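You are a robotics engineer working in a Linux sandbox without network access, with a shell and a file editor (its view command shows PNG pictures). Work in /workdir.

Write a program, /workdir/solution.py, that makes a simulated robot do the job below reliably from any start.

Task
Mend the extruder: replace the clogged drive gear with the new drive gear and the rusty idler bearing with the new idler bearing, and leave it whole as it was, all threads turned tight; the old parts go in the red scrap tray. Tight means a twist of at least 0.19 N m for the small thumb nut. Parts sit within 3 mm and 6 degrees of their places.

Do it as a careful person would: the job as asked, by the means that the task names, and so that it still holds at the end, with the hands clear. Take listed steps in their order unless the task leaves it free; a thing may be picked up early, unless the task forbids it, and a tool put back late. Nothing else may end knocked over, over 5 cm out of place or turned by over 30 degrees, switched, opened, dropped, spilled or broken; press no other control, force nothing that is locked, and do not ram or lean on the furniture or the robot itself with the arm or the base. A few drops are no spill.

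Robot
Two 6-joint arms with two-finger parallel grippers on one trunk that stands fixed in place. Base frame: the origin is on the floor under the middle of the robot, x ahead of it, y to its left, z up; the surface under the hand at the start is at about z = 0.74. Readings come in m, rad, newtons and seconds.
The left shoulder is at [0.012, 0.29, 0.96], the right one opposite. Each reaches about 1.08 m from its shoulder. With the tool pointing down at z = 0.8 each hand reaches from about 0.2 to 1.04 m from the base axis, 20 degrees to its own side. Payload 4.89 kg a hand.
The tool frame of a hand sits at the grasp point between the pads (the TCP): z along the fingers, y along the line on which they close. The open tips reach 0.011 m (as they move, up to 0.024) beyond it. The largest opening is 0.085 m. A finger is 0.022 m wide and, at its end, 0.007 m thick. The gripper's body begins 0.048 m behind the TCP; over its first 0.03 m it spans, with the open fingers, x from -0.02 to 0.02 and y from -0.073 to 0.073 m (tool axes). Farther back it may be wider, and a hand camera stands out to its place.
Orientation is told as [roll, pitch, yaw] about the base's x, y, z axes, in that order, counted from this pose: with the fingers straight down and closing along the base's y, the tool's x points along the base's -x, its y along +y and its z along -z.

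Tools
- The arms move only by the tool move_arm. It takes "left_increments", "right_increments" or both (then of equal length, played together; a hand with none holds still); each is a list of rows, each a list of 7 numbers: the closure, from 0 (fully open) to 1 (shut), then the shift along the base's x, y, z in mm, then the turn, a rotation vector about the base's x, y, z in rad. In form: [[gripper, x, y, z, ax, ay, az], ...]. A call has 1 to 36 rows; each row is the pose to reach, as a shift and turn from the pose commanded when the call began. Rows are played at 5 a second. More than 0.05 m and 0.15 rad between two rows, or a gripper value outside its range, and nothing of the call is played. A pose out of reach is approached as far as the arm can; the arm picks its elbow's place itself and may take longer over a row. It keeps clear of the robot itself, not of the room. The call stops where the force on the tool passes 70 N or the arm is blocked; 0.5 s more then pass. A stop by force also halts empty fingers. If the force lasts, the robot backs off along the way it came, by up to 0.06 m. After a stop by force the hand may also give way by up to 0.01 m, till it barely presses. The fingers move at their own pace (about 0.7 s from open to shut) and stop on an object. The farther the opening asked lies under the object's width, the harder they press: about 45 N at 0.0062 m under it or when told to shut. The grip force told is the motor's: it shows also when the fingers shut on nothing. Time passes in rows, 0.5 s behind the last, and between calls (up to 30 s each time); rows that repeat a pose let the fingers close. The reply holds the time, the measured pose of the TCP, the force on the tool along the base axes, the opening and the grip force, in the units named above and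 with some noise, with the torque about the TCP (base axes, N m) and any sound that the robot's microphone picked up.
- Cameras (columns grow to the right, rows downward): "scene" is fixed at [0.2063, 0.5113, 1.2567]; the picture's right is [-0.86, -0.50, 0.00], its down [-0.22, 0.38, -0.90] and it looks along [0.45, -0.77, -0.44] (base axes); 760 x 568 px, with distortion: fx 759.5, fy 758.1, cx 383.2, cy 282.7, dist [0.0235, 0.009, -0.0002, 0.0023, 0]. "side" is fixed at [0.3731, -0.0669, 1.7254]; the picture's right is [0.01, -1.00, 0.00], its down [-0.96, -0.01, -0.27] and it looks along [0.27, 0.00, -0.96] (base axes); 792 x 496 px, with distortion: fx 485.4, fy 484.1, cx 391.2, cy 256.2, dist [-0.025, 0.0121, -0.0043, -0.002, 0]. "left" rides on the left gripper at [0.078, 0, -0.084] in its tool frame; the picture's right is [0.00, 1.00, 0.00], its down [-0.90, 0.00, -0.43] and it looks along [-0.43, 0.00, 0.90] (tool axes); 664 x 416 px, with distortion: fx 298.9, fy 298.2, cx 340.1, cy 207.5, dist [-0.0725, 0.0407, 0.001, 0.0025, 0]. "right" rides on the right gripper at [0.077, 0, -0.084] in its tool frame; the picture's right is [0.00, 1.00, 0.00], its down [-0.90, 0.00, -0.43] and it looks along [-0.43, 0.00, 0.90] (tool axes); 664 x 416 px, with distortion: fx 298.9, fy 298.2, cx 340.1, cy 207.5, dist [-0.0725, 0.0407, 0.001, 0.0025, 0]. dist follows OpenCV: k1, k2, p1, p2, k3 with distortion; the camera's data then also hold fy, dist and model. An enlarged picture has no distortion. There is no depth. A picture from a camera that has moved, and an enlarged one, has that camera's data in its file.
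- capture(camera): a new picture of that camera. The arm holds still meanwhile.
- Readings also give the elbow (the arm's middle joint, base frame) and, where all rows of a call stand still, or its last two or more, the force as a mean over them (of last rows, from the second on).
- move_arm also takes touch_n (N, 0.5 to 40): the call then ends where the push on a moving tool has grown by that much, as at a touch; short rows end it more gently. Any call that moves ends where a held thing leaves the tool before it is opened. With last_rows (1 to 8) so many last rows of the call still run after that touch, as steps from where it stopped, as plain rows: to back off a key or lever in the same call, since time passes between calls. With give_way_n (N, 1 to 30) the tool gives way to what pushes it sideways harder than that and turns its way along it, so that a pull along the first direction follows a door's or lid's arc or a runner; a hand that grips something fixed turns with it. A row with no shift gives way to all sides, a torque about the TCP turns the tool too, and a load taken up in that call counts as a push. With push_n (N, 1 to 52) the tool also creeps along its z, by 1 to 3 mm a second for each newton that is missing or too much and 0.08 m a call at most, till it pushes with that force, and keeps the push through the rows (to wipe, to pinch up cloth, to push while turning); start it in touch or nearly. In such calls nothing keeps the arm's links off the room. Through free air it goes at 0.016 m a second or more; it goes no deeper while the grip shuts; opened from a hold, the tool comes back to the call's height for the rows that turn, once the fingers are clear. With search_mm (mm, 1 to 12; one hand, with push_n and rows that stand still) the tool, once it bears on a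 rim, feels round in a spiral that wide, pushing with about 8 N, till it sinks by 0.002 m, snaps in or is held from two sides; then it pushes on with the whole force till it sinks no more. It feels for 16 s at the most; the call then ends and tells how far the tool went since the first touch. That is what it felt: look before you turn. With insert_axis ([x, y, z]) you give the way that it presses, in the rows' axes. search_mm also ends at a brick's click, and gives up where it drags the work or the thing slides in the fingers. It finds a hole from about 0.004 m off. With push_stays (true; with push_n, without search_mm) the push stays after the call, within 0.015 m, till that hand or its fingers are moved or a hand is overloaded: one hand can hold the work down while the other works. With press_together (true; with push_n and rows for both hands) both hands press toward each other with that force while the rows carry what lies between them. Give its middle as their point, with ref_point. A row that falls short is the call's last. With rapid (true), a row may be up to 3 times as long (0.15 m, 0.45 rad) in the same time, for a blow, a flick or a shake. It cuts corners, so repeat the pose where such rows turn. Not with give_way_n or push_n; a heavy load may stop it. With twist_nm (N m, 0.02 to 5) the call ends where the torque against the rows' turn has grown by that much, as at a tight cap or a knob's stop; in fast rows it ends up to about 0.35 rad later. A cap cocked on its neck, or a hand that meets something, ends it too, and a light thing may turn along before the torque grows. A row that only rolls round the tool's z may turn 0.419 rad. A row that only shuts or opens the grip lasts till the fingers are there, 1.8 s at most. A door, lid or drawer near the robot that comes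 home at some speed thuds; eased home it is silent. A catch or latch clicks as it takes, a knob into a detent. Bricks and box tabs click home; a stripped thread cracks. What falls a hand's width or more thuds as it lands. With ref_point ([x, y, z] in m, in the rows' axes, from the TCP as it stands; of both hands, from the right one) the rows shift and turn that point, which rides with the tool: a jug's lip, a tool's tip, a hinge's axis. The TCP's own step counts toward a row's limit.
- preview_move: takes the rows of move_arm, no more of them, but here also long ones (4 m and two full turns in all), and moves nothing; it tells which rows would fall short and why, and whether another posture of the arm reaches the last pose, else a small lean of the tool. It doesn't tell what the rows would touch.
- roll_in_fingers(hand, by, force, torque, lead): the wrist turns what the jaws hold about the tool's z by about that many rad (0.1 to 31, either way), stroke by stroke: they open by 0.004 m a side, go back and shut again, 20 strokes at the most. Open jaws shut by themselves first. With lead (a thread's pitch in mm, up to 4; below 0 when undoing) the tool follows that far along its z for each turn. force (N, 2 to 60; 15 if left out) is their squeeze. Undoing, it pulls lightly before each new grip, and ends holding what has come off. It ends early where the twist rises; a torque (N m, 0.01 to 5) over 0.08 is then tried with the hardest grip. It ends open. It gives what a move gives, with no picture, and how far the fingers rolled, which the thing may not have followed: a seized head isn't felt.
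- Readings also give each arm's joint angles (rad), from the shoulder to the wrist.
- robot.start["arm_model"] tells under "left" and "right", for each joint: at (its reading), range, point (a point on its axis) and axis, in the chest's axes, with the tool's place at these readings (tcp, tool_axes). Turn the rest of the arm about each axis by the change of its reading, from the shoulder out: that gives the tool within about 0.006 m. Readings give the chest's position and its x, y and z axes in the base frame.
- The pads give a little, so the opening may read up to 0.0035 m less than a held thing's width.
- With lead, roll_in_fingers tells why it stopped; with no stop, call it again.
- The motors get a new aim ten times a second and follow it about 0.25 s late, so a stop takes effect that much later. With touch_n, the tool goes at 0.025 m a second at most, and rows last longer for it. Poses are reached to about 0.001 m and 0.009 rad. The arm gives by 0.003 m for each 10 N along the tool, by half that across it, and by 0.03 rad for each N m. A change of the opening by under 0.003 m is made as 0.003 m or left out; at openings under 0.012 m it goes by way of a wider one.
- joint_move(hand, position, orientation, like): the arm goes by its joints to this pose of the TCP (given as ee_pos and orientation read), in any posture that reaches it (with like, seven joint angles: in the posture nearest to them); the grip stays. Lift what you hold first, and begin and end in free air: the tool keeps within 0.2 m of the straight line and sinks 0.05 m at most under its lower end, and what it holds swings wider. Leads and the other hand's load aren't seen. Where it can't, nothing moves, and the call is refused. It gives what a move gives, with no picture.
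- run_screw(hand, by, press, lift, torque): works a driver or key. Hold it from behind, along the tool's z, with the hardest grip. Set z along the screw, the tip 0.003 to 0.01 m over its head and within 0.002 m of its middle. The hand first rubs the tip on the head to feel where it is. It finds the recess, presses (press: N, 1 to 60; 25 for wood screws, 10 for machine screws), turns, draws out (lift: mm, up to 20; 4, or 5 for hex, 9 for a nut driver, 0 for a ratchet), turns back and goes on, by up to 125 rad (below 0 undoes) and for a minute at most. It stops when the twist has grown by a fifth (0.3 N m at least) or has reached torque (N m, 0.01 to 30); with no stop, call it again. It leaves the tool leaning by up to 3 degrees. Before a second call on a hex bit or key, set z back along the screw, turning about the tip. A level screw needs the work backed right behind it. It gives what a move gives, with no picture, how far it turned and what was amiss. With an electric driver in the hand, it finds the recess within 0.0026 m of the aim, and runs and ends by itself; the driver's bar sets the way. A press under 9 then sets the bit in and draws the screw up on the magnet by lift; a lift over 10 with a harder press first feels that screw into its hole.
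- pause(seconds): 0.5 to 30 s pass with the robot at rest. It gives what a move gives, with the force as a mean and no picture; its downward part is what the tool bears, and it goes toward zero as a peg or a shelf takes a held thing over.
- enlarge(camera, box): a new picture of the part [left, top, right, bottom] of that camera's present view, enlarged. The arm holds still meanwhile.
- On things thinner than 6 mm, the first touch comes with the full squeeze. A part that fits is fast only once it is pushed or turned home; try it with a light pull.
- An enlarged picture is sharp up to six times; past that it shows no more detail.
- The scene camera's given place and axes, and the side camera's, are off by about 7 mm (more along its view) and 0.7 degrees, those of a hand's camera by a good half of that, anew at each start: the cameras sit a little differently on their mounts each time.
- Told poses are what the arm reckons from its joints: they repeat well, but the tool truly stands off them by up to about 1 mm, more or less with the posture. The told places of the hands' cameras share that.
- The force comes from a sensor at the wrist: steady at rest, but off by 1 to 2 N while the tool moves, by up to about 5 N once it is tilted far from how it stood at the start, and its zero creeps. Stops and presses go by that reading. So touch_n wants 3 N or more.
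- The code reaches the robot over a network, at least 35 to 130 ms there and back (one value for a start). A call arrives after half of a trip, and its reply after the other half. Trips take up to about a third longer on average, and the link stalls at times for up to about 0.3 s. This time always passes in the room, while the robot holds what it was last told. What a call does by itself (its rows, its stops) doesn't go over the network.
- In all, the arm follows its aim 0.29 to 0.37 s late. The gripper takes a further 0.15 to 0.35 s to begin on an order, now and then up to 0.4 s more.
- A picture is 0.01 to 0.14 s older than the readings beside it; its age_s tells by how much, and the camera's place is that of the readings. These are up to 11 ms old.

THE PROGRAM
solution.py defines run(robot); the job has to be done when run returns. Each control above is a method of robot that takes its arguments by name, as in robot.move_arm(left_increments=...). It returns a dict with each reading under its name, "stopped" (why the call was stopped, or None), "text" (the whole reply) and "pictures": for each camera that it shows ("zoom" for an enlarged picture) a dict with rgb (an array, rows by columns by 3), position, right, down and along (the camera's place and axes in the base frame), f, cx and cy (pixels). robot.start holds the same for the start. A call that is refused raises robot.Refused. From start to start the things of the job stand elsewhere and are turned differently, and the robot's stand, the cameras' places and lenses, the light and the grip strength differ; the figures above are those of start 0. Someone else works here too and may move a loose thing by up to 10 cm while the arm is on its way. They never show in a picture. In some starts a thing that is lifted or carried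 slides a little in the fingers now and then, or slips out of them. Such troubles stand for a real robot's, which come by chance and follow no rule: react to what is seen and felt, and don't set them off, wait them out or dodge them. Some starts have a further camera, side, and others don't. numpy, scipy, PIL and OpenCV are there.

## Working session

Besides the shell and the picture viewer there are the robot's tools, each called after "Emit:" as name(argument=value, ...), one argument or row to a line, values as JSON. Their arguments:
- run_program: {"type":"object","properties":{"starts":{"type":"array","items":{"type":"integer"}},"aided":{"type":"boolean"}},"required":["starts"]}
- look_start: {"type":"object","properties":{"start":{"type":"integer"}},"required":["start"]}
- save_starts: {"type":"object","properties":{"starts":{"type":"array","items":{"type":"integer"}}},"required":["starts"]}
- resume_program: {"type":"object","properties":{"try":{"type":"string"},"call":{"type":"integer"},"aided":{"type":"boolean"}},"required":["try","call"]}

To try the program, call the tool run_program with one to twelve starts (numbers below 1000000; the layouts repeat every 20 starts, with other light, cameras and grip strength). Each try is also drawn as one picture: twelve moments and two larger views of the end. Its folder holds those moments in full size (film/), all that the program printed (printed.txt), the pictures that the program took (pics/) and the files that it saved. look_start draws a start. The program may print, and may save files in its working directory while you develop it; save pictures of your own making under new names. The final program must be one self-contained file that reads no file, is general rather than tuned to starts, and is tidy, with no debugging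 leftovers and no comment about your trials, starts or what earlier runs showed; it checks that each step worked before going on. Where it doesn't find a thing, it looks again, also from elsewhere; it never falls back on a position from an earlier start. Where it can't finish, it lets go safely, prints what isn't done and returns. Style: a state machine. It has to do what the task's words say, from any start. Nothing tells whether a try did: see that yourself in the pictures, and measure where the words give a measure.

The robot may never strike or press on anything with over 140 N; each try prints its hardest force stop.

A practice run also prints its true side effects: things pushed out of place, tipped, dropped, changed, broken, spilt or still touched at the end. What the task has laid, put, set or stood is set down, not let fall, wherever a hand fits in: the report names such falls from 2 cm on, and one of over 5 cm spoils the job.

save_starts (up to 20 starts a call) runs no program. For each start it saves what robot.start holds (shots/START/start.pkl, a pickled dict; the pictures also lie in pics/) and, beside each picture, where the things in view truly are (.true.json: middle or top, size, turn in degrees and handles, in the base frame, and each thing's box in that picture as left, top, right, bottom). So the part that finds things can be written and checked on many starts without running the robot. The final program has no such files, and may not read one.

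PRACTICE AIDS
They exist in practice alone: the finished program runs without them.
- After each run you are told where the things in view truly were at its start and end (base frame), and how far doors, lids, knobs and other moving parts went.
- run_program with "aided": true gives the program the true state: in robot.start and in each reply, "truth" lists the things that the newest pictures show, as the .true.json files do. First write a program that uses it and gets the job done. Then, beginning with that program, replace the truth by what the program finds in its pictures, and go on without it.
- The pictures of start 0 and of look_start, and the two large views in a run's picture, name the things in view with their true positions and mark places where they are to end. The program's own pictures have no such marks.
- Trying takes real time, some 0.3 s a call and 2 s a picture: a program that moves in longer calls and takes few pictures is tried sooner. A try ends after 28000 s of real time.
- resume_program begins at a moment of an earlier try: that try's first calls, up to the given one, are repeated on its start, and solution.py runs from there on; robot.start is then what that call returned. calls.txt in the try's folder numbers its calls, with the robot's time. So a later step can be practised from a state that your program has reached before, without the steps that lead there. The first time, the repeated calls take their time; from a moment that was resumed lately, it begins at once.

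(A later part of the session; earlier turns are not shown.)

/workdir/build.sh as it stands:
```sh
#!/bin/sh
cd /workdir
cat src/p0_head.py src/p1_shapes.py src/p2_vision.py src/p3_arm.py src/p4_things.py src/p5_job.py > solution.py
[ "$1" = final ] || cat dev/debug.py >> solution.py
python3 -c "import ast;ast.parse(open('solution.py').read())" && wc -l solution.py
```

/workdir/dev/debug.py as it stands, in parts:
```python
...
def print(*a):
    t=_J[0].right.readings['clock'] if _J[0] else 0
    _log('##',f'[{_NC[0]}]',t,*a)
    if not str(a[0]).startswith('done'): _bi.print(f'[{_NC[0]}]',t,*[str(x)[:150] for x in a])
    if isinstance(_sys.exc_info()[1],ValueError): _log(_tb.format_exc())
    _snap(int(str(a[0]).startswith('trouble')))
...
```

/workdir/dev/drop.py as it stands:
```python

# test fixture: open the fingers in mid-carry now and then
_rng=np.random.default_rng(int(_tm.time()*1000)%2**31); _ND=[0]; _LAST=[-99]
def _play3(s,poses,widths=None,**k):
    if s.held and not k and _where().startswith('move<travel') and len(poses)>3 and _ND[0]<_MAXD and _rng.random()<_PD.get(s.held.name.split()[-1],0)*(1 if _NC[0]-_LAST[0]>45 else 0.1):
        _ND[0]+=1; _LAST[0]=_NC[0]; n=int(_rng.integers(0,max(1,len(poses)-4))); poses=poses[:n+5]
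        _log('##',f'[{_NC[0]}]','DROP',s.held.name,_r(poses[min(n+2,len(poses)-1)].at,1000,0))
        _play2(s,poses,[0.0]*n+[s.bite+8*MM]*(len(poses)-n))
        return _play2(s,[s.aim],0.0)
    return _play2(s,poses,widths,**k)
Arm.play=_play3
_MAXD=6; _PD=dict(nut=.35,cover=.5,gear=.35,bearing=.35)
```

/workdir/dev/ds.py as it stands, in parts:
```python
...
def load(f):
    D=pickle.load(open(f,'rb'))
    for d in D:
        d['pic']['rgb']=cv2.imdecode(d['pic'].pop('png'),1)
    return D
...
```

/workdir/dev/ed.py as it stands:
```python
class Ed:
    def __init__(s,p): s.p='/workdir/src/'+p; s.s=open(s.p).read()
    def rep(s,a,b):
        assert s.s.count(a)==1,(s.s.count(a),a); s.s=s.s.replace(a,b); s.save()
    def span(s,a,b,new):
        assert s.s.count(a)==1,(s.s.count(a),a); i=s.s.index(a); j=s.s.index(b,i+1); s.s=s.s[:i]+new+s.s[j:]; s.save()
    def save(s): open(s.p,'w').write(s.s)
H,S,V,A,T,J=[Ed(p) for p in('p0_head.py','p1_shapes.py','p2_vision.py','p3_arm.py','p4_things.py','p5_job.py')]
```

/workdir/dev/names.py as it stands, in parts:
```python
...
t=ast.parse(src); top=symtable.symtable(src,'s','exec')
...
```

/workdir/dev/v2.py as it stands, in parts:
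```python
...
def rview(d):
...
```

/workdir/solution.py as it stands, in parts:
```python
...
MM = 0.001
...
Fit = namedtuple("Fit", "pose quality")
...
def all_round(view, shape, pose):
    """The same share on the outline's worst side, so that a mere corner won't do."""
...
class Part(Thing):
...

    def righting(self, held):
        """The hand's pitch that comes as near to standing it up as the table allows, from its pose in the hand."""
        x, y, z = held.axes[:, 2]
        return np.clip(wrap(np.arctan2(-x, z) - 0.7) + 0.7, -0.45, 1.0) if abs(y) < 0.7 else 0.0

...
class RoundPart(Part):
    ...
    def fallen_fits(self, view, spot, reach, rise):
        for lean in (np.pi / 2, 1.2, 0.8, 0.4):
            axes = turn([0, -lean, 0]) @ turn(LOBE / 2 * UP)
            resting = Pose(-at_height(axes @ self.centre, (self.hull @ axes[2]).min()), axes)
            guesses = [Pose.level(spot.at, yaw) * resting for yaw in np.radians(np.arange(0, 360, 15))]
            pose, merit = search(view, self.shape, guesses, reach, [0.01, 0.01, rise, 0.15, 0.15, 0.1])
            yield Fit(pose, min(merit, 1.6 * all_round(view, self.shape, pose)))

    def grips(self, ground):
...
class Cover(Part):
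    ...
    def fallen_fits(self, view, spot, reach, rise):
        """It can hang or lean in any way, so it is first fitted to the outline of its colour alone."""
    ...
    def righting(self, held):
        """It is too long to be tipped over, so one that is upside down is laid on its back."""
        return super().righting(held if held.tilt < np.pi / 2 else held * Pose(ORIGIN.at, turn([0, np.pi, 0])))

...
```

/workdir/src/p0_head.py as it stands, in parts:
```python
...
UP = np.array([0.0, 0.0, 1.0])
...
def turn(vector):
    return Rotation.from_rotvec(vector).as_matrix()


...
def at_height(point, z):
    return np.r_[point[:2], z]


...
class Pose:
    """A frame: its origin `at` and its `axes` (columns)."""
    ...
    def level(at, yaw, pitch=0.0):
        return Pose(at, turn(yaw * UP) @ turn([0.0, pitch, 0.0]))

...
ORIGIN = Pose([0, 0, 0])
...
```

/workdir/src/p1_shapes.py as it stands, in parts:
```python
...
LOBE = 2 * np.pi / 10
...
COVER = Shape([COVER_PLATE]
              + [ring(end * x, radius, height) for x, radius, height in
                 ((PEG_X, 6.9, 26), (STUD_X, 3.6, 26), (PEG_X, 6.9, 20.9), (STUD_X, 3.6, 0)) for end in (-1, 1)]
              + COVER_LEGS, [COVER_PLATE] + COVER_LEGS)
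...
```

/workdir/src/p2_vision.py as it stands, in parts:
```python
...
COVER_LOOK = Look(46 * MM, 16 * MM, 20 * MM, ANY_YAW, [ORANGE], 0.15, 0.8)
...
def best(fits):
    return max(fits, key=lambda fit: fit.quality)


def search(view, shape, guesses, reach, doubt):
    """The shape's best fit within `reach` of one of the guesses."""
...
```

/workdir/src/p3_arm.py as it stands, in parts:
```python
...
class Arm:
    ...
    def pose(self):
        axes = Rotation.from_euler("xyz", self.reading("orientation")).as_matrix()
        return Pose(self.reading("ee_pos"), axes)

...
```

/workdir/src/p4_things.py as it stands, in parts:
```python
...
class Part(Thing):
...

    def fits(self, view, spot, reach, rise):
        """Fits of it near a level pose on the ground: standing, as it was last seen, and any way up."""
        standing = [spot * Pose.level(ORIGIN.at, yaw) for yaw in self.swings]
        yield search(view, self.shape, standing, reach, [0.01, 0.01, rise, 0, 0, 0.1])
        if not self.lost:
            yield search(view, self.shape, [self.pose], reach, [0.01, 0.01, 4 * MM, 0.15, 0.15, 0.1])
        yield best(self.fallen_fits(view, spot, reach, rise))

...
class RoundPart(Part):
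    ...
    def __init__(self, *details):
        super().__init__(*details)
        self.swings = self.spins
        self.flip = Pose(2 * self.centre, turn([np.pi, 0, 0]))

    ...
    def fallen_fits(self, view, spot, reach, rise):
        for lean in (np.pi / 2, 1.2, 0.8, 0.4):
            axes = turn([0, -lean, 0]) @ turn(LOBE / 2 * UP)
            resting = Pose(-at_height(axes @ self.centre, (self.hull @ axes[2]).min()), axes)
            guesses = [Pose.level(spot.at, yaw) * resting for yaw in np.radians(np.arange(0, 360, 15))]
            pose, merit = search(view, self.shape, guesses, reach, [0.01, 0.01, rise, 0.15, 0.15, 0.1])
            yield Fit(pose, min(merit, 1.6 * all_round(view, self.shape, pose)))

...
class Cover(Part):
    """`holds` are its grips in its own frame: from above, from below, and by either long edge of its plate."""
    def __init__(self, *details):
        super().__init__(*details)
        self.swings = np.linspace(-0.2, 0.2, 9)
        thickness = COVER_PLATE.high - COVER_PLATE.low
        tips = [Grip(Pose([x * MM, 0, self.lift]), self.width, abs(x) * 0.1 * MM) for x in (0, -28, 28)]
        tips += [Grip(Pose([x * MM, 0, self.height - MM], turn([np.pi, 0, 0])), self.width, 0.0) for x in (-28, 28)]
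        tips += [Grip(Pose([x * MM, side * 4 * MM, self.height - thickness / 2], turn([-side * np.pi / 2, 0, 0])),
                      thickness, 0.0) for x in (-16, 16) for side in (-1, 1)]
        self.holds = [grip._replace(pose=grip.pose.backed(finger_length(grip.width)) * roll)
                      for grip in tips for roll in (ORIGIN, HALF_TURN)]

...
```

```bash
cd /workdir && python3 dev/lg.py 029_start300 139 200 175; python3 dev/lg.py 027_start302 298 345 200
```

```text
[140] pic #-1 full
[141] pic #-1 full
[142] 310.0 r set_fingers<let_go<withdraw 1  p [637.9,-204.8,894.4] o [0.234] F [-0.8,0.9,0.2] Tz -0.01 w 25.9 0.0  
[143] 312.7 r move<travel<go 10  p [570.4,-39.7,1160.2] o [-0.008,-0.052,0.002] F [-0.9,0.7,0.2] Tz -0.03 w 85.1 0.1  
[144] pic #0 full
[145] pic #1 fallen_fits<fits<fits GEAR q 0.86 [590.51,-142.66,747.93] rpy [-89.3,-73.2,-1.1]
[146] 320.1 r move<travel<go 14  p [590.8,-131.3,894.5] o [-1.576] F [-0.2,0.1,-0.1] Tz 0.0 w 38.5 0.0  
[147] pic #2 fits<fits<surest GEAR q 0.86 [590.36,-142.6,749.07] rpy [-90.0,-64.7,-0.5]
[148] 325.7 r move<pick<fetch 22  p [590.7,-131.4,798.6] o [-1.576] F [-0.2,0.3,0.0] Tz -0.02 w 30.3 0.1  
[149] pic #3 fits<fits<surest GEAR q 0.0 [594.19,-133.87,739.38] rpy [0.0,0.0,-0.5]
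## [149] 325.7 trouble at 'scrap the clogged gear': the clogged gear is not where it was
[150] 328.1 r set_fingers<withdraw<free_hands 1  p [590.7,-131.3,798.7] o [-1.576] F [-0.1,0.2,0.1] Tz -0.01 w 38.5 0.0  
[151] 331.1 r feel<withdraw<free_hands 12 {'touch_n': 7.0} p [590.3,-131.6,843.6] o [-1.576] F [-0.1,0.2,0.0] Tz -0.03 w 38.5 0.1  
[152] 332.0 r move<withdraw<free_hands 1  p [590.3,-131.6,843.5] o [-1.576] F [-0.0,0.2,-0.1] Tz -0.01 w 38.5 0.0  
[153] 336.1 r move<travel<go 17  p [570.0,-40.0,1159.7] o [-0.003,-0.045,-0.002] F [-0.6,0.7,0.0] Tz -0.04 w 85.1 0.2  
[154] pic #4 full
[155] pic #5 fallen_fits<fits<fits GEAR q 0.78 [548.53,-189.03,748.88] rpy [-90.1,-70.1,-55.7]
[156] 343.7 r move<travel<go 12  p [503.5,-219.3,884.6] o [0.0,-0.399,0.601] F [-1.5,1.4,-1.2] Tz -0.17 w 38.1 0.0  
[157] pic #6 fits<fits<surest GEAR q 0.86 [560.42,-180.73,749.01] rpy [90.2,-68.0,-56.1]
[158] 349.3 r move<pick<fetch 22  p [535.5,-197.5,794.7] o [0.0,-0.4,0.592] F [-1.4,1.3,-1.3] Tz -0.15 w 30.0 0.1  
[159] pic #7 fits<fits<surest GEAR q 0.77 [560.43,-180.62,748.98] rpy [90.1,-70.3,-56.0]
[160] 352.4 r feel<close_on<pick 10  p [545.2,-190.4,767.6] o [0.0,-0.4,0.592] F [-1.9,1.5,-0.8] Tz -0.18 w 30.0 0.1  
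[161] 353.6 r set_fingers<close_on<pick 1  p [545.2,-190.3,767.6] o [0.0,-0.4,0.592] F [-1.9,1.5,-1.1] Tz -0.18 w 18.1 43.7  
[162] 356.1 r move<pick<fetch 9  p [531.0,-201.2,808.8] o [0.0,-0.398,0.592] F [-1.7,1.9,-2.4] Tz -0.2 w 18.1 43.5  
[163] 359.6 r move<travel<go 14  p [710.7,-351.0,894.8] o [0.003] F [-0.5,0.4,-0.4] Tz -0.02 w 18.1 43.7  
[164] pic #8 locate<locate_flat<measure_tray SCRAP_TRAY q 1.0 [689.42,-352.0,741.43] rpy [0.0,0.0,107.2]
[165] 361.8 r move<travel<go 6  p [693.1,-373.5,820.3] o [-0.005] F [-0.5,0.4,-0.3] Tz -0.01 w 18.1 43.7  
[166] pic #9 measure_grip<set_down<scrap_part GEAR q 0.65 [9.27,0.98,-23.88] rpy [38.7,-60.2,-42.5]
[167] 363.5 r move<set_down<scrap_part 1  p [693.3,-373.4,795.6] o [0.002] F [-0.5,0.3,0.1] Tz -0.01 w 18.1 43.6  
[168] 366.8 r feel<set_down<scrap_part 16  p [693.6,-373.9,775.7] e [0.0,0.1,10.1] o [0.004] F [-0.1,0.6,0.7] Tz -0.01 w 18.1 43.4 STOP13 touch
[169] 368.1 r set_fingers<let_go<set_down 1  p [693.6,-373.9,775.6] o [0.004] F [-0.1,0.5,0.5] Tz 0.0 w 25.9 0.0  
[170] 368.9 r move<set_down<scrap_part 1  p [693.6,-374.1,805.5] o [0.004] F [-0.5,0.2,-0.1] Tz -0.01 w 25.9 0.1  
## [170] 368.9 done: scrap the clogged gear
[171] 370.2 r set_fingers<withdraw<free_hands 1  p [693.7,-373.9,806.0] o [0.004] F [-0.5,0.2,-0.0] Tz -0.03 w 34.0 0.1  
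[172] 373.3 r feel<withdraw<free_hands 12 {'touch_n': 7.0} p [694.2,-373.7,850.6] o [0.004] F [-0.5,0.7,-0.2] Tz -0.03 w 34.0 0.1  
[173] 374.1 r move<withdraw<free_hands 1  p [694.1,-373.8,850.4] o [0.004] F [-0.3,0.6,-0.4] Tz -0.01 w 34.0 0.0  
[174] 376.6 r move<travel<rest 9  p [479.9,-459.7,1069.8] o [-0.005] F [-0.3,0.4,-0.2] Tz -0.02 w 34.0 0.0  

[298] 631.2 l set_fingers<close_on<pick 1  p [425.9,100.7,778.6] o [-0.855] F [-0.4,-0.2,0.3] Tz 0.01 w 31.9 44.3  
## [298] DROP cover [483.0,-16.0,874.0]
[299] 634.1 l move<travel<go 11  p [502.7,-55.5,894.7] o [-1.105] F [-0.5,0.0,-0.2] Tz -0.02 w 40.9 0.0  
[300] 635.6 l move<travel<go 1  p [502.6,-55.4,894.5] o [-1.105] F [-0.3,0.1,-0.1] Tz -0.02 w 0.0 26.9  
## [300] 635.6 trouble at 'fit the cover': the cover slipped out of the left hand
[301] 637.0 l set_fingers<let_go<withdraw 1  p [502.6,-55.4,894.5] o [-1.105] F [-0.3,0.1,-0.1] Tz -0.02 w 40.0 0.2  
[302] 640.3 l move<travel<rest 13  p [479.7,459.6,1070.0] o [0.002] F [-0.1,-0.4,-0.2] Tz -0.03 w 40.0 0.0  
[303] 643.3 r move<travel<go 12  p [569.4,-40.2,1160.4] o [0.004,-0.049,-0.004] F [0.2,1.1,-0.0] Tz -0.02 w 84.9 0.0  
[304] pic #67 full
[305] pic #68 fallen_fits<fits<surest COVER q 0.69 [441.75,-17.21,743.36] rpy [64.1,-0.4,122.5]
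[306] 651.4 r move<travel<go 12  p [415.7,-54.3,883.0] o [0.45,0.007,-1.002] F [-0.2,0.2,-0.4] Tz -0.07 w 24.5 0.1  
[307] pic #69 fallen_fits<fits<surest COVER q 0.56 [446.33,-20.4,739.97] rpy [56.4,44.6,97.2]
[308] 658.6 r move<travel<go 9  p [399.7,-11.9,881.9] o [0.421,-0.244,-1.115] F [-0.1,0.4,-0.4] Tz -0.02 w 24.5 0.0  
[309] 663.1 r move<pick<fetch 19  p [438.1,-14.1,808.9] o [0.421,-0.244,-1.115] F [-0.0,0.4,-0.3] Tz -0.04 w 16.4 0.1  
[310] pic #70 fits<surest<make_out COVER q 0.42 [447.18,-19.36,739.37] rpy [59.4,39.3,102.1]
[311] 670.4 r feel<close_on<pick 11  p [454.4,-17.5,781.5] o [0.412,-0.148,-1.065] F [-0.4,0.1,-0.5] Tz -0.04 w 16.4 0.1  
[312] 671.9 r set_fingers<close_on<pick 1  p [454.0,-17.3,781.6] o [0.411,-0.147,-1.065] F [-0.6,0.2,0.0] Tz -0.04 w 5.6 44.4  
[313] 674.3 r move<pick<fetch 9  p [435.7,-20.1,822.5] o [0.411,-0.147,-1.065] F [0.4,0.2,-1.1] Tz -0.05 w 5.6 44.1  
## [313] 674.3 trouble at 'fit the cover': the other hand has no room on the cover
[314] 677.4 r feel<withdraw<free_hands 12 {'touch_n': 7.0} p [416.5,-24.3,863.0] o [0.408,-0.147,-1.065] F [0.3,0.0,-0.8] Tz -0.03 w 5.6 43.5  
[315] 678.2 r move<withdraw<free_hands 1  p [416.6,-24.1,863.1] o [0.41,-0.146,-1.065] F [0.4,0.3,-0.8] Tz -0.05 w 5.6 43.8  
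[316] 680.3 r move<travel<go 7  p [437.1,99.2,855.5] o [-1.0] F [0.2,1.2,-0.7] Tz -0.03 w 5.6 44.2  
[317] pic #71 measure_grip<set_down<park_part COVER q 0.52 [-12.69,-22.79,-4.12] rpy [90.9,27.1,-179.4]
[318] 682.5 r move<set_down<park_part 3  p [440.6,94.3,796.4] o [-1.0] F [-0.3,0.7,-0.4] Tz -0.02 w 5.6 44.0  
[319] 684.2 r feel<set_down<park_part 16  p [440.4,94.6,789.4] e [0.2,-0.0,23.0] o [-1.0] F [-0.1,1.2,0.0] Tz 0.0 w 5.6 43.7 STOP6 touch
## [319] 684.2 trouble at 'fit the cover': the cover did not come to rest where it should
[320] 687.3 r feel<withdraw<free_hands 12 {'touch_n': 7.0} p [440.6,94.4,834.5] o [-1.0] F [0.7,0.9,-0.5] Tz -0.04 w 5.6 44.9  
[321] 688.1 r move<withdraw<free_hands 1  p [440.6,94.4,834.3] o [-1.0] F [0.4,0.8,-0.5] Tz -0.04 w 5.6 44.2  
[322] 689.4 r move<travel<go 3  p [440.5,94.3,821.7] o [-1.0] F [0.2,0.6,-0.5] Tz -0.02 w 5.6 44.9  
[323] pic #72 measure_grip<set_down<park_part COVER q 0.54 [-12.55,-22.82,-4.63] rpy [90.9,26.8,-179.3]
[324] 691.2 r move<set_down<park_part 1  p [440.4,94.6,796.9] o [-1.0] F [0.2,0.8,-0.2] Tz -0.01 w 5.6 44.4  
[325] 693.0 r feel<set_down<park_part 16  p [440.4,94.5,789.5] e [0.2,-0.2,22.7] o [-1.0] F [0.0,0.8,0.8] Tz 0.0 w 5.6 44.1 STOP6 touch
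## [325] 693.0 trouble at 'fit the cover': the cover did not come to rest where it should
[326] 696.1 r feel<withdraw<free_hands 12 {'touch_n': 7.0} p [440.0,94.3,834.8] o [-1.0] F [0.0,0.6,-0.3] Tz -0.04 w 5.6 44.1  
[327] 696.9 r move<withdraw<free_hands 1  p [439.9,94.3,834.7] o [-1.0] F [0.0,0.7,-0.3] Tz -0.04 w 5.6 43.6  
[328] 698.2 r move<travel<go 3  p [439.7,95.1,822.2] o [-1.0] F [0.8,0.8,-0.5] Tz -0.02 w 5.6 43.9  
[329] pic #73 measure_grip<set_down<park_part COVER q 0.56 [-11.77,-23.07,-8.84] rpy [90.6,20.4,-179.7]
[330] 699.9 r move<set_down<park_part 1  p [439.7,95.8,797.8] o [-1.0] F [0.1,0.5,-0.4] Tz -0.02 w 5.6 44.1  
[331] 701.8 r feel<set_down<park_part 16  p [440.1,95.5,789.3] e [0.2,-0.1,21.9] o [-1.0] F [0.4,0.7,0.3] Tz -0.01 w 5.6 44.2 STOP7 touch
[332] 702.9 r set_fingers<let_go<set_down 1  p [440.1,95.5,789.3] o [-1.0] F [0.2,0.7,-0.1] Tz -0.01 w 12.7 0.1  
[333] 703.7 r move<set_down<park_part 1  p [439.9,95.1,819.4] o [-1.0] F [0.0,0.9,-0.6] Tz -0.03 w 12.7 0.1  
[334] 707.6 r move<travel<rest 16  p [478.9,-459.9,1070.7] e [-1.1,0.1,0.7] o [-0.003] F [0.3,0.6,-0.2] Tz -0.03 w 12.7 0.1  
[335] 710.9 l move<travel<go 13  p [422.2,126.1,889.5] o [-0.011,-0.363,-1.0] F [-0.0,1.4,0.8] Tz -0.05 w 24.8 0.0  
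[336] pic #74 fallen_fits<fits<surest COVER q 0.54 [409.99,84.83,743.99] rpy [63.9,0.8,123.0]
[337] 718.2 l move<travel<go 11  p [382.6,50.3,883.0] o [0.454,-0.014,-0.996] F [-0.5,-0.9,0.6] Tz 0.02 w 24.8 0.1  
[338] 722.7 l move<pick<fetch 19  p [414.6,70.1,806.9] o [0.454,-0.014,-0.996] F [-0.3,-0.9,0.4] Tz 0.04 w 16.7 0.0  
[339] pic #75 fallen_fits<fits<surest COVER q 0.61 [409.7,86.73,745.5] rpy [66.9,2.6,121.4]
[340] 730.2 l feel<close_on<pick 10  p [426.7,80.4,781.2] o [0.41,-0.047,-1.018] F [-0.4,-0.8,0.5] Tz 0.04 w 16.7 0.0  
[341] 731.7 l set_fingers<close_on<pick 1  p [426.7,80.4,781.3] o [0.403,-0.044,-1.017] F [-0.4,-0.7,0.4] Tz 0.04 w 5.9 44.1  
[342] 734.1 l move<pick<fetch 9  p [410.1,72.0,822.3] o [0.403,-0.042,-1.017] F [0.0,-0.7,-0.2] Tz 0.02 w 5.9 43.5  
[343] 738.4 l move<travel<go 18  p [469.9,-0.0,909.8] o [0.785,-0.002,-3.135] F [0.0,2.5,0.1] Tz -0.06 w 5.6 43.5  
[344] pic #76 measure_grip<hand_over<fetch COVER q 0.76 [-17.75,-23.56,-21.81] rpy [91.1,-7.2,179.8]
[345] 741.5 r move<travel<hand_over 11  p [514.8,-82.8,963.4] e [-1.1,-0.4,0.3] o [0.798,-0.082,0.094] F [-0.8,1.0,0.4] Tz -0.17 w 48.0 0.0  
```

```bash
cd /workdir && cat > dev/e1.py <<'E'
exec(open('/workdir/dev/ed.py').read())
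T.span('    def fits(self, view, spot, reach, rise):\n        """Fits of it near','        if not self.lost:','''    def resting(self, axes):
        """Its pose when it lies on a floor with these axes, its middle over the origin."""
        return Pose(-at_height(axes @ self.centre, (self.hull @ axes[2]).min()), axes)

    def fits(self, view, spot, reach, rise):
        """Fits of it near a level pose on the ground: at rest there, as it was last seen, and any way up."""
        yield best(search(view, self.shape, [spot * Pose.level(ORIGIN.at, yaw) * rest for yaw in self.swings],
                          reach, [0.01, 0.01, rise, 0, 0, 0.1]) for rest in self.rests)
''')
T.rep('''        self.swings = self.spins
''','''        self.swings, self.rests = self.spins, [ORIGIN]
''')
T.rep('''            axes = turn([0, -lean, 0]) @ turn(LOBE / 2 * UP)
            resting = Pose(-at_height(axes @ self.centre, (self.hull @ axes[2]).min()), axes)
            guesses = [Pose.level(spot.at, yaw) * resting for''','''            rest = self.resting(turn([0, -lean, 0]) @ turn(LOBE / 2 * UP))
            guesses = [Pose.level(spot.at, yaw) * rest for''')
T.rep('''        self.swings = np.linspace(-0.2, 0.2, 9)
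''','''        self.swings = np.linspace(-0.2, 0.2, 9)
        self.rests = [self.resting(turn([roll, 0, 0])) for roll in np.radians([0, 180, 65, -65])]
''')
E
python3 dev/e1.py; python3 dev/names.py | grep -v "unused local"; cat > dev/t6.py <<'E'
exec(open('/workdir/dev/v2.py').read().split("if __name__")[0])
exec(open('/workdir/src/p4_things.py').read())
import time
for f in sorted(glob.glob('/workdir/runs/02[5-7]_*/data.pkl')):
    raw=pickle.load(open(f,'rb')); D=load(f)
    for i,d in enumerate(D):
        if not d['fits'] or d['fits'][0][0]!='COVER' or not any(k in d['fits'][0][6] for k in('fits<','make_out')): continue
        ft=max(d['fits'],key=lambda f:f[5]); pose=Pose(ft[3],ft[4])
        ts=[t for t in d['truth'] if 'cover' in t['name']]
        if ft[5]<.35 or (pose.tilt<.1 and ts and ts[0]['tilt']==0): continue
        c=Cover('c',COVER,COVER_LOOK,[0,0,0],0,.0165,0,False); v=rview(d); t0=time.time()
        spot=Pose.level(at_height(pose(c.centre),d['table']),np.arctan2(*pose.axes[1::-1,0]))
        n=next(c.fits(v,spot,0.014,0.002))
        print(f.split('/')[-2],i,'truth',ts and ts[0]['tilt'],'old',round(ft[5],2),round(np.degrees(pose.tilt)),'new',round(n.quality,2),round(np.degrees(n.pose.tilt)),round(time.time()-t0,1))
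E
python3 dev/t6.py
```

```text
unused globals set()
unused attrs {'PITCH'}
unknown attrs {'x', '_replace', 'half_x', 'half_y', 'high', 'low', 'corner', 'y'}
long []
026_start209 4 truth 43 old 0.74 43 new 0.2 65 1.2
026_start209 5 truth 43 old 0.7 43 new 0.14 0 1.4
026_start209 6 truth 43 old 0.75 43 new 0.17 0 1.3
027_start206 48 truth [] old 0.75 0 new 0.77 0 1.2
027_start206 49 truth [] old 0.76 0 new 0.76 0 1.4
027_start301 25 truth 180 old 0.76 0 new 0.76 0 1.2
027_start301 44 truth 180 old 0.63 180 new 0.63 180 1.5
027_start301 47 truth [] old 0.69 0 new 0.7 0 1.4
027_start301 48 truth [] old 0.69 1 new 0.78 180 1.3
027_start301 49 truth [] old 0.76 180 new 0.69 180 1.2
027_start301 52 truth 65 old 0.6 64 new 0.53 65 1.2
027_start301 55 truth 65 old 0.57 64 new 0.58 65 1.3
027_start301 56 truth 65 old 0.56 90 new 0.11 65 1.1
027_start301 59 truth 65 old 0.59 67 new 0.55 65 1.3
027_start301 61 truth 65 old 0.59 66 new 0.47 65 1.2
027_start301 62 truth 65 old 0.65 62 new 0.41 65 1.2
027_start301 63 truth 65 old 0.58 67 new 0.55 65 1.3
027_start302 68 truth 65 old 0.69 64 new 0.64 65 1.2
027_start302 69 truth 65 old 0.56 67 new 0.12 65 1.2
027_start302 70 truth 65 old 0.42 67 new 0.17 65 1.2
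027_start302 74 truth 65 old 0.54 64 new 0.5 65 1.1
027_start302 75 truth 65 old 0.61 67 new 0.47 65 1.1
```

```bash
cd /workdir && python3 dev/v2.py 3 660 027_start302:69,70,75 027_start301:62,56,25; python3 dev/lg.py 027_start301 256 325 160 "set_fingers|withdraw|rest"
```

```text
[256] 571.2 r move<pick<fetch 23  p [504.4,-25.0,794.1] o [-0.908] F [0.2,-0.1,0.8] Tz -0.01 w 44.8 0.1  
## [257] 571.2 trouble at 'fit the cover': the cover is not where it was
[261] 584.0 r move<travel<go 12  p [569.5,-39.9,1159.6] o [-0.003,-0.058,0.005] F [-0.0,0.1,0.7] Tz -0.03 w 85.1 0.1  
[262] pic #46 full
[265] 591.7 l move<travel<go 12  p [471.7,49.4,894.8] o [-0.894] F [0.1,-0.6,0.1] Tz 0.01 w 52.8 0.1  
[267] 597.8 l move<pick<fetch 24  p [472.8,49.9,788.5] o [-0.893] F [-0.1,0.3,0.6] Tz 0.01 w 44.8 0.1  
[269] 604.6 l feel<close_on<pick 13  p [490.2,28.7,764.9] o [-0.894] F [-0.1,0.2,0.6] Tz 0.02 w 44.8 0.0  
[271] 610.1 l move<travel<go 15  p [470.3,0.4,910.5] o [-0.785,0.002,0.002] F [0.5,1.0,1.5] Tz -0.04 w 32.0 37.8  
[272] pic #50 measure_grip<hand_over<fetch COVER q 0.79 [-28.28,-1.09,1.23] rpy [179.8,0.1,-179.9]
[273] 613.2 r move<travel<hand_over 11  p [426.1,-93.0,972.3] o [0.784,0.005,0.007] F [2.2,-1.3,2.6] Tz 0.2 w 21.1 0.1  
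[274] 617.7 r move<hand_over<fetch 19  p [426.4,-35.7,915.4] o [0.789,0.0,0.007] F [1.5,-2.7,2.5] Tz 0.12 w 21.1 0.0  
[277] 621.5 l move<hand_over<fetch 2  p [469.7,56.9,967.1] o [-0.785,0.0,0.004] F [0.5,0.8,1.1] Tz -0.01 w 48.3 0.1  
## [278] DROP cover [468.0,-1.0,910.0]
[279] 630.3 r move<travel<go 27  p [469.9,-0.1,909.4] o [-0.784,-0.003,-3.138] F [1.9,-2.8,2.3] Tz 0.15 w 12.8 0.0  heard: thud
[280] 631.6 r move<travel<go 1  p [469.9,0.0,909.3] o [-0.782,-0.003,-3.138] F [2.0,-2.8,2.4] Tz 0.14 w 0.0 30.3  
## [280] 631.6 trouble at 'fit the cover': the cover slipped out of the right hand
[285] 644.2 r move<travel<go 26  p [570.3,-39.6,1160.6] o [-0.005,-0.049,-0.004] F [-0.4,0.4,0.7] Tz -0.02 w 85.1 0.1  
[286] pic #51 full
[289] 656.3 r move<travel<go 5  p [600.0,-39.9,1160.6] o [-0.002,0.304,-0.002] F [-0.5,0.4,2.1] Tz -0.04 w 85.1 0.1  
[290] pic #54 full
[294] 672.0 r move<travel<go 8  p [516.0,-121.8,950.2] o [0.333] F [0.6,0.4,0.8] Tz -0.03 w 85.1 0.0  
[295] pic #58 full
[297] 681.2 r move<travel<go 12  p [545.9,-141.5,950.1] o [1.633] F [-0.2,1.1,1.2] Tz -0.03 w 85.1 0.0  
[298] pic #60 full
[300] 692.9 r move<travel<go 21  p [452.4,-60.0,882.6] o [0.452,0.0,-0.581] F [1.1,-0.6,1.5] Tz 0.05 w 24.8 0.1  
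[302] 701.2 r move<pick<fetch 19  p [468.9,-26.5,807.0] o [0.498,-0.071,-0.607] F [0.6,-0.5,1.4] Tz 0.04 w 16.8 0.1  
[304] 707.0 r feel<close_on<pick 11  p [480.3,-14.4,781.2] o [0.4,-0.052,-0.606] F [0.6,-0.5,1.9] Tz 0.03 w 16.8 0.0  
[306] 711.2 r move<pick<fetch 10  p [469.1,-27.9,822.4] o [0.4,-0.052,-0.606] F [0.7,-0.7,0.1] Tz 0.03 w 6.1 36.7  
[307] 713.5 r move<travel<go 8  p [469.9,0.5,910.2] o [0.785,-0.002,0.0] F [1.4,-1.9,2.0] Tz 0.14 w 6.1 36.7  
[308] pic #64 measure_grip<hand_over<fetch COVER q 0.66 [-16.71,-24.19,-28.68] rpy [87.4,-1.8,179.9]
[309] 717.3 l move<travel<hand_over 11  p [425.4,83.6,961.8] o [-0.74,0.019,0.023] F [1.1,0.5,1.7] Tz -0.04 w 48.3 0.1  
[310] 721.6 l move<hand_over<fetch 18  p [425.7,29.9,902.6] o [-0.74,0.019,0.023] F [0.3,1.6,1.6] Tz 0.02 w 48.3 0.1  
[313] 725.2 r move<hand_over<fetch 2  p [469.8,-56.4,966.8] o [0.787,-0.003,-0.003] F [2.2,-2.1,1.6] Tz 0.19 w 20.8 0.1  
[315] 730.8 l move<travel<go 11  p [499.7,-165.9,894.8] o [-0.686] F [0.4,0.4,-0.1] Tz 0.01 w 32.3 38.0  
[316] pic #65 locate<measure_body<visit BODY q 0.83 [544.1,-111.41,740.1] rpy [0.0,0.0,-39.4]
[317] pic #66 measure_grip<put_on<fit_part COVER q 0.73 [27.74,-0.89,-39.34] rpy [1.4,-0.5,-179.2]
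[318] 733.1 l move<put_on<fit_part 6  p [522.9,-92.9,878.1] o [0.024,-0.007,-0.705] F [0.2,-0.0,-0.0] Tz 0.02 w 32.0 37.6  
[319] 740.4 l feel<put_on<fit_part 33  p [522.9,-93.5,833.0] e [0.3,-0.2,3.8] o [0.022,-0.007,-0.705] F [0.4,-0.1,0.8] Tz 0.03 w 32.0 37.7 STOP33 touch
[321] 743.5 l move<travel<go 6  p [544.2,-110.9,894.6] o [-0.686] F [-0.1,0.2,-0.2] Tz 0.03 w 12.0 0.0  
[322] pic #67 locate<measure_body<visit BODY q 0.66 [544.52,-111.82,740.1] rpy [0.0,0.0,-39.3]
[323] 746.9 l move<press_home<fit_part 12  p [544.7,-112.2,849.7] o [-0.686] F [-0.2,-0.0,0.3] Tz 0.02 w 12.0 0.1  
[324] 748.5 l feel<press_home<fit_part 5  p [544.8,-112.0,844.4] e [0.3,-0.2,4.5] o [-0.686] F [-0.1,-0.2,0.6] Tz 0.03 w 12.0 0.6 STOP5 touch
[325] 752.8 l push<press_home<fit_part 18 {'push_n': 12,'insert_axis': [0,0,-1]} p [544.9,-112.0,844.3] o [-0.686] F [-2.2,2.4,11.6] Tz 0.03 w 12.0 0.1  
```

View /workdir/dev/a.png

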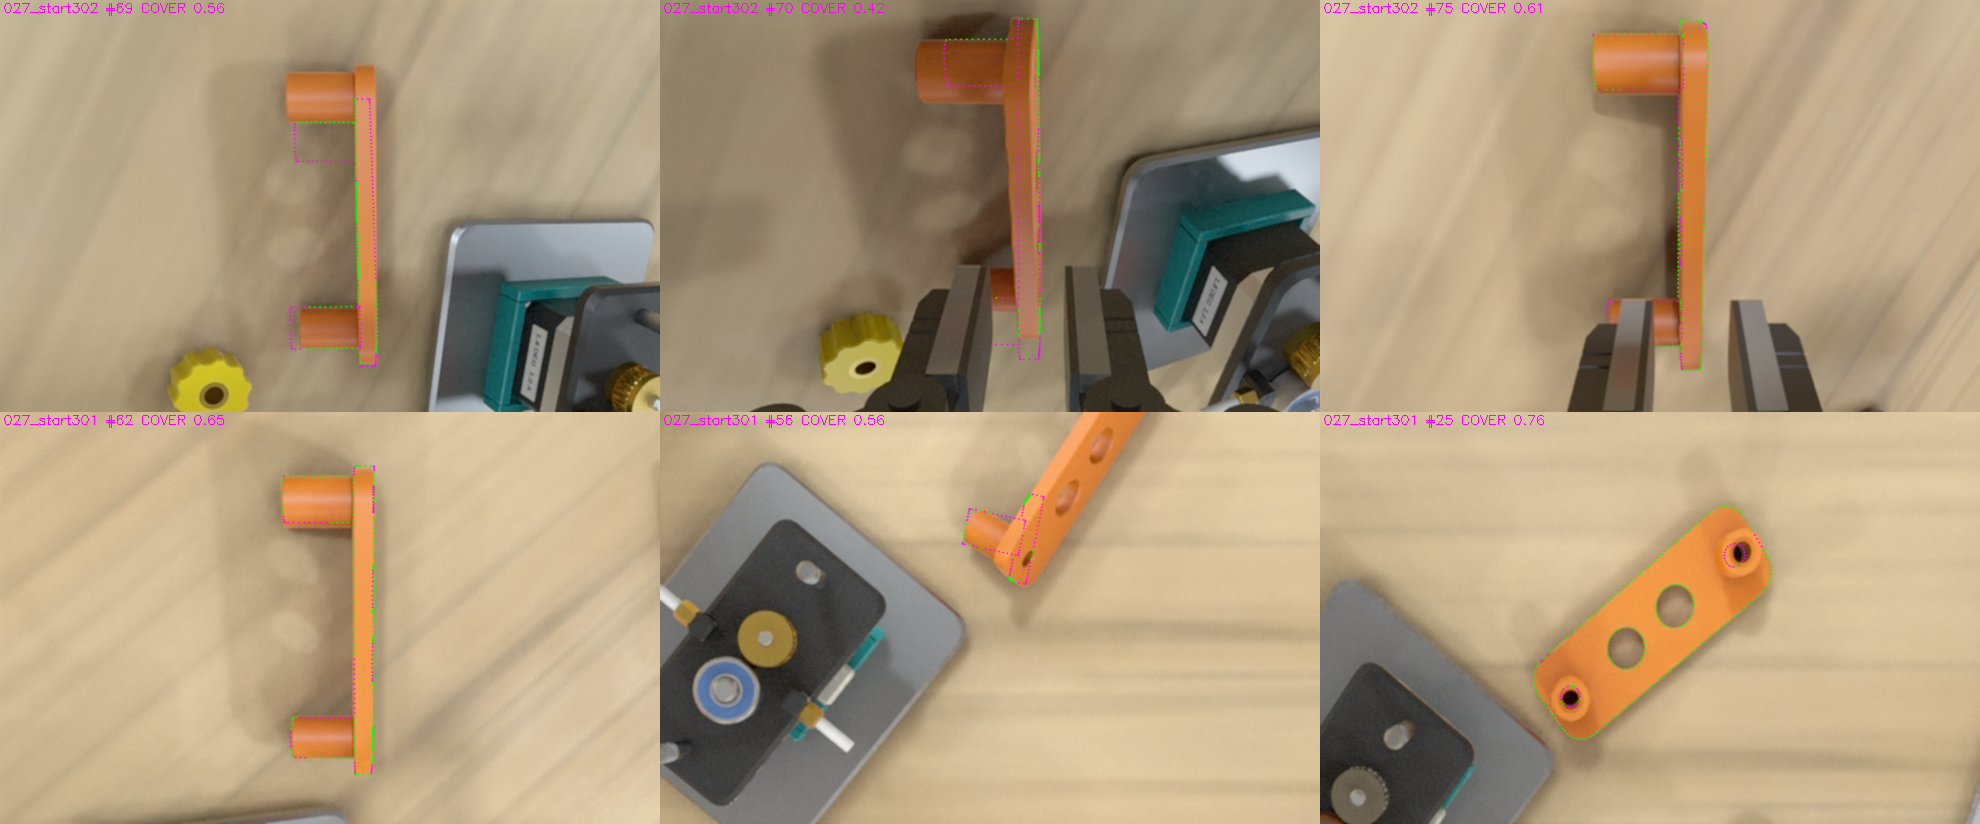

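```bash
cd /workdir && cat > dev/e1.py <<'E'
exec(open('/workdir/dev/ed.py').read())
T.span('    def fits(self, view, spot, reach, rise):\n        """Fits of it near','    def righting(self, held):\n        """The hand','''    def fits(self, view, spot, reach, rise):
        """Two fits of it near a level pose on the ground: the best at rest there, and the best any way up."""
        def best_above_ground(fits):
            return best(Fit(pose, merit * (pose(self.hull)[:, 2].min() > spot.at[2] - 10 * MM)) for pose, merit in fits)

        yield best_above_ground(
            search(view, self.shape, [spot * Pose.level(ORIGIN.at, yaw) * rest for yaw in self.swings],
                   reach, [0.01, 0.01, rise, 0, 0, 0.1]) for rest in self.rests)
        fits = list(self.fallen_fits(view, spot, reach, rise))
        if not self.lost:
            fits.append(search(view, self.shape, [self.pose], reach, [0.01, 0.01, 4 * MM, 0.15, 0.15, 0.1]))
        yield best_above_ground(Fit(pose, min(0.9 * merit, 1.6 * all_round(view, self.shape, pose)))
                                for pose, merit in fits)

''')
T.rep('''            pose, merit = search(view, self.shape, guesses, reach, [0.01, 0.01, rise, 0.15, 0.15, 0.1])
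            yield Fit(pose, min(merit, 1.6 * all_round(view, self.shape, pose)))
''','''            yield search(view, self.shape, guesses, reach, [0.01, 0.01, rise, 0.15, 0.15, 0.1])
''')
E
python3 dev/e1.py; python3 dev/names.py | grep -v "unused local"; ./build.sh; cat dev/drop.py >> solution.py
```

```text
unused globals set()
unused attrs {'PITCH'}
unknown attrs {'x', 'y', 'half_x', 'corner', 'low', 'high', 'half_y', '_replace'}
long []
1832 solution.py
```

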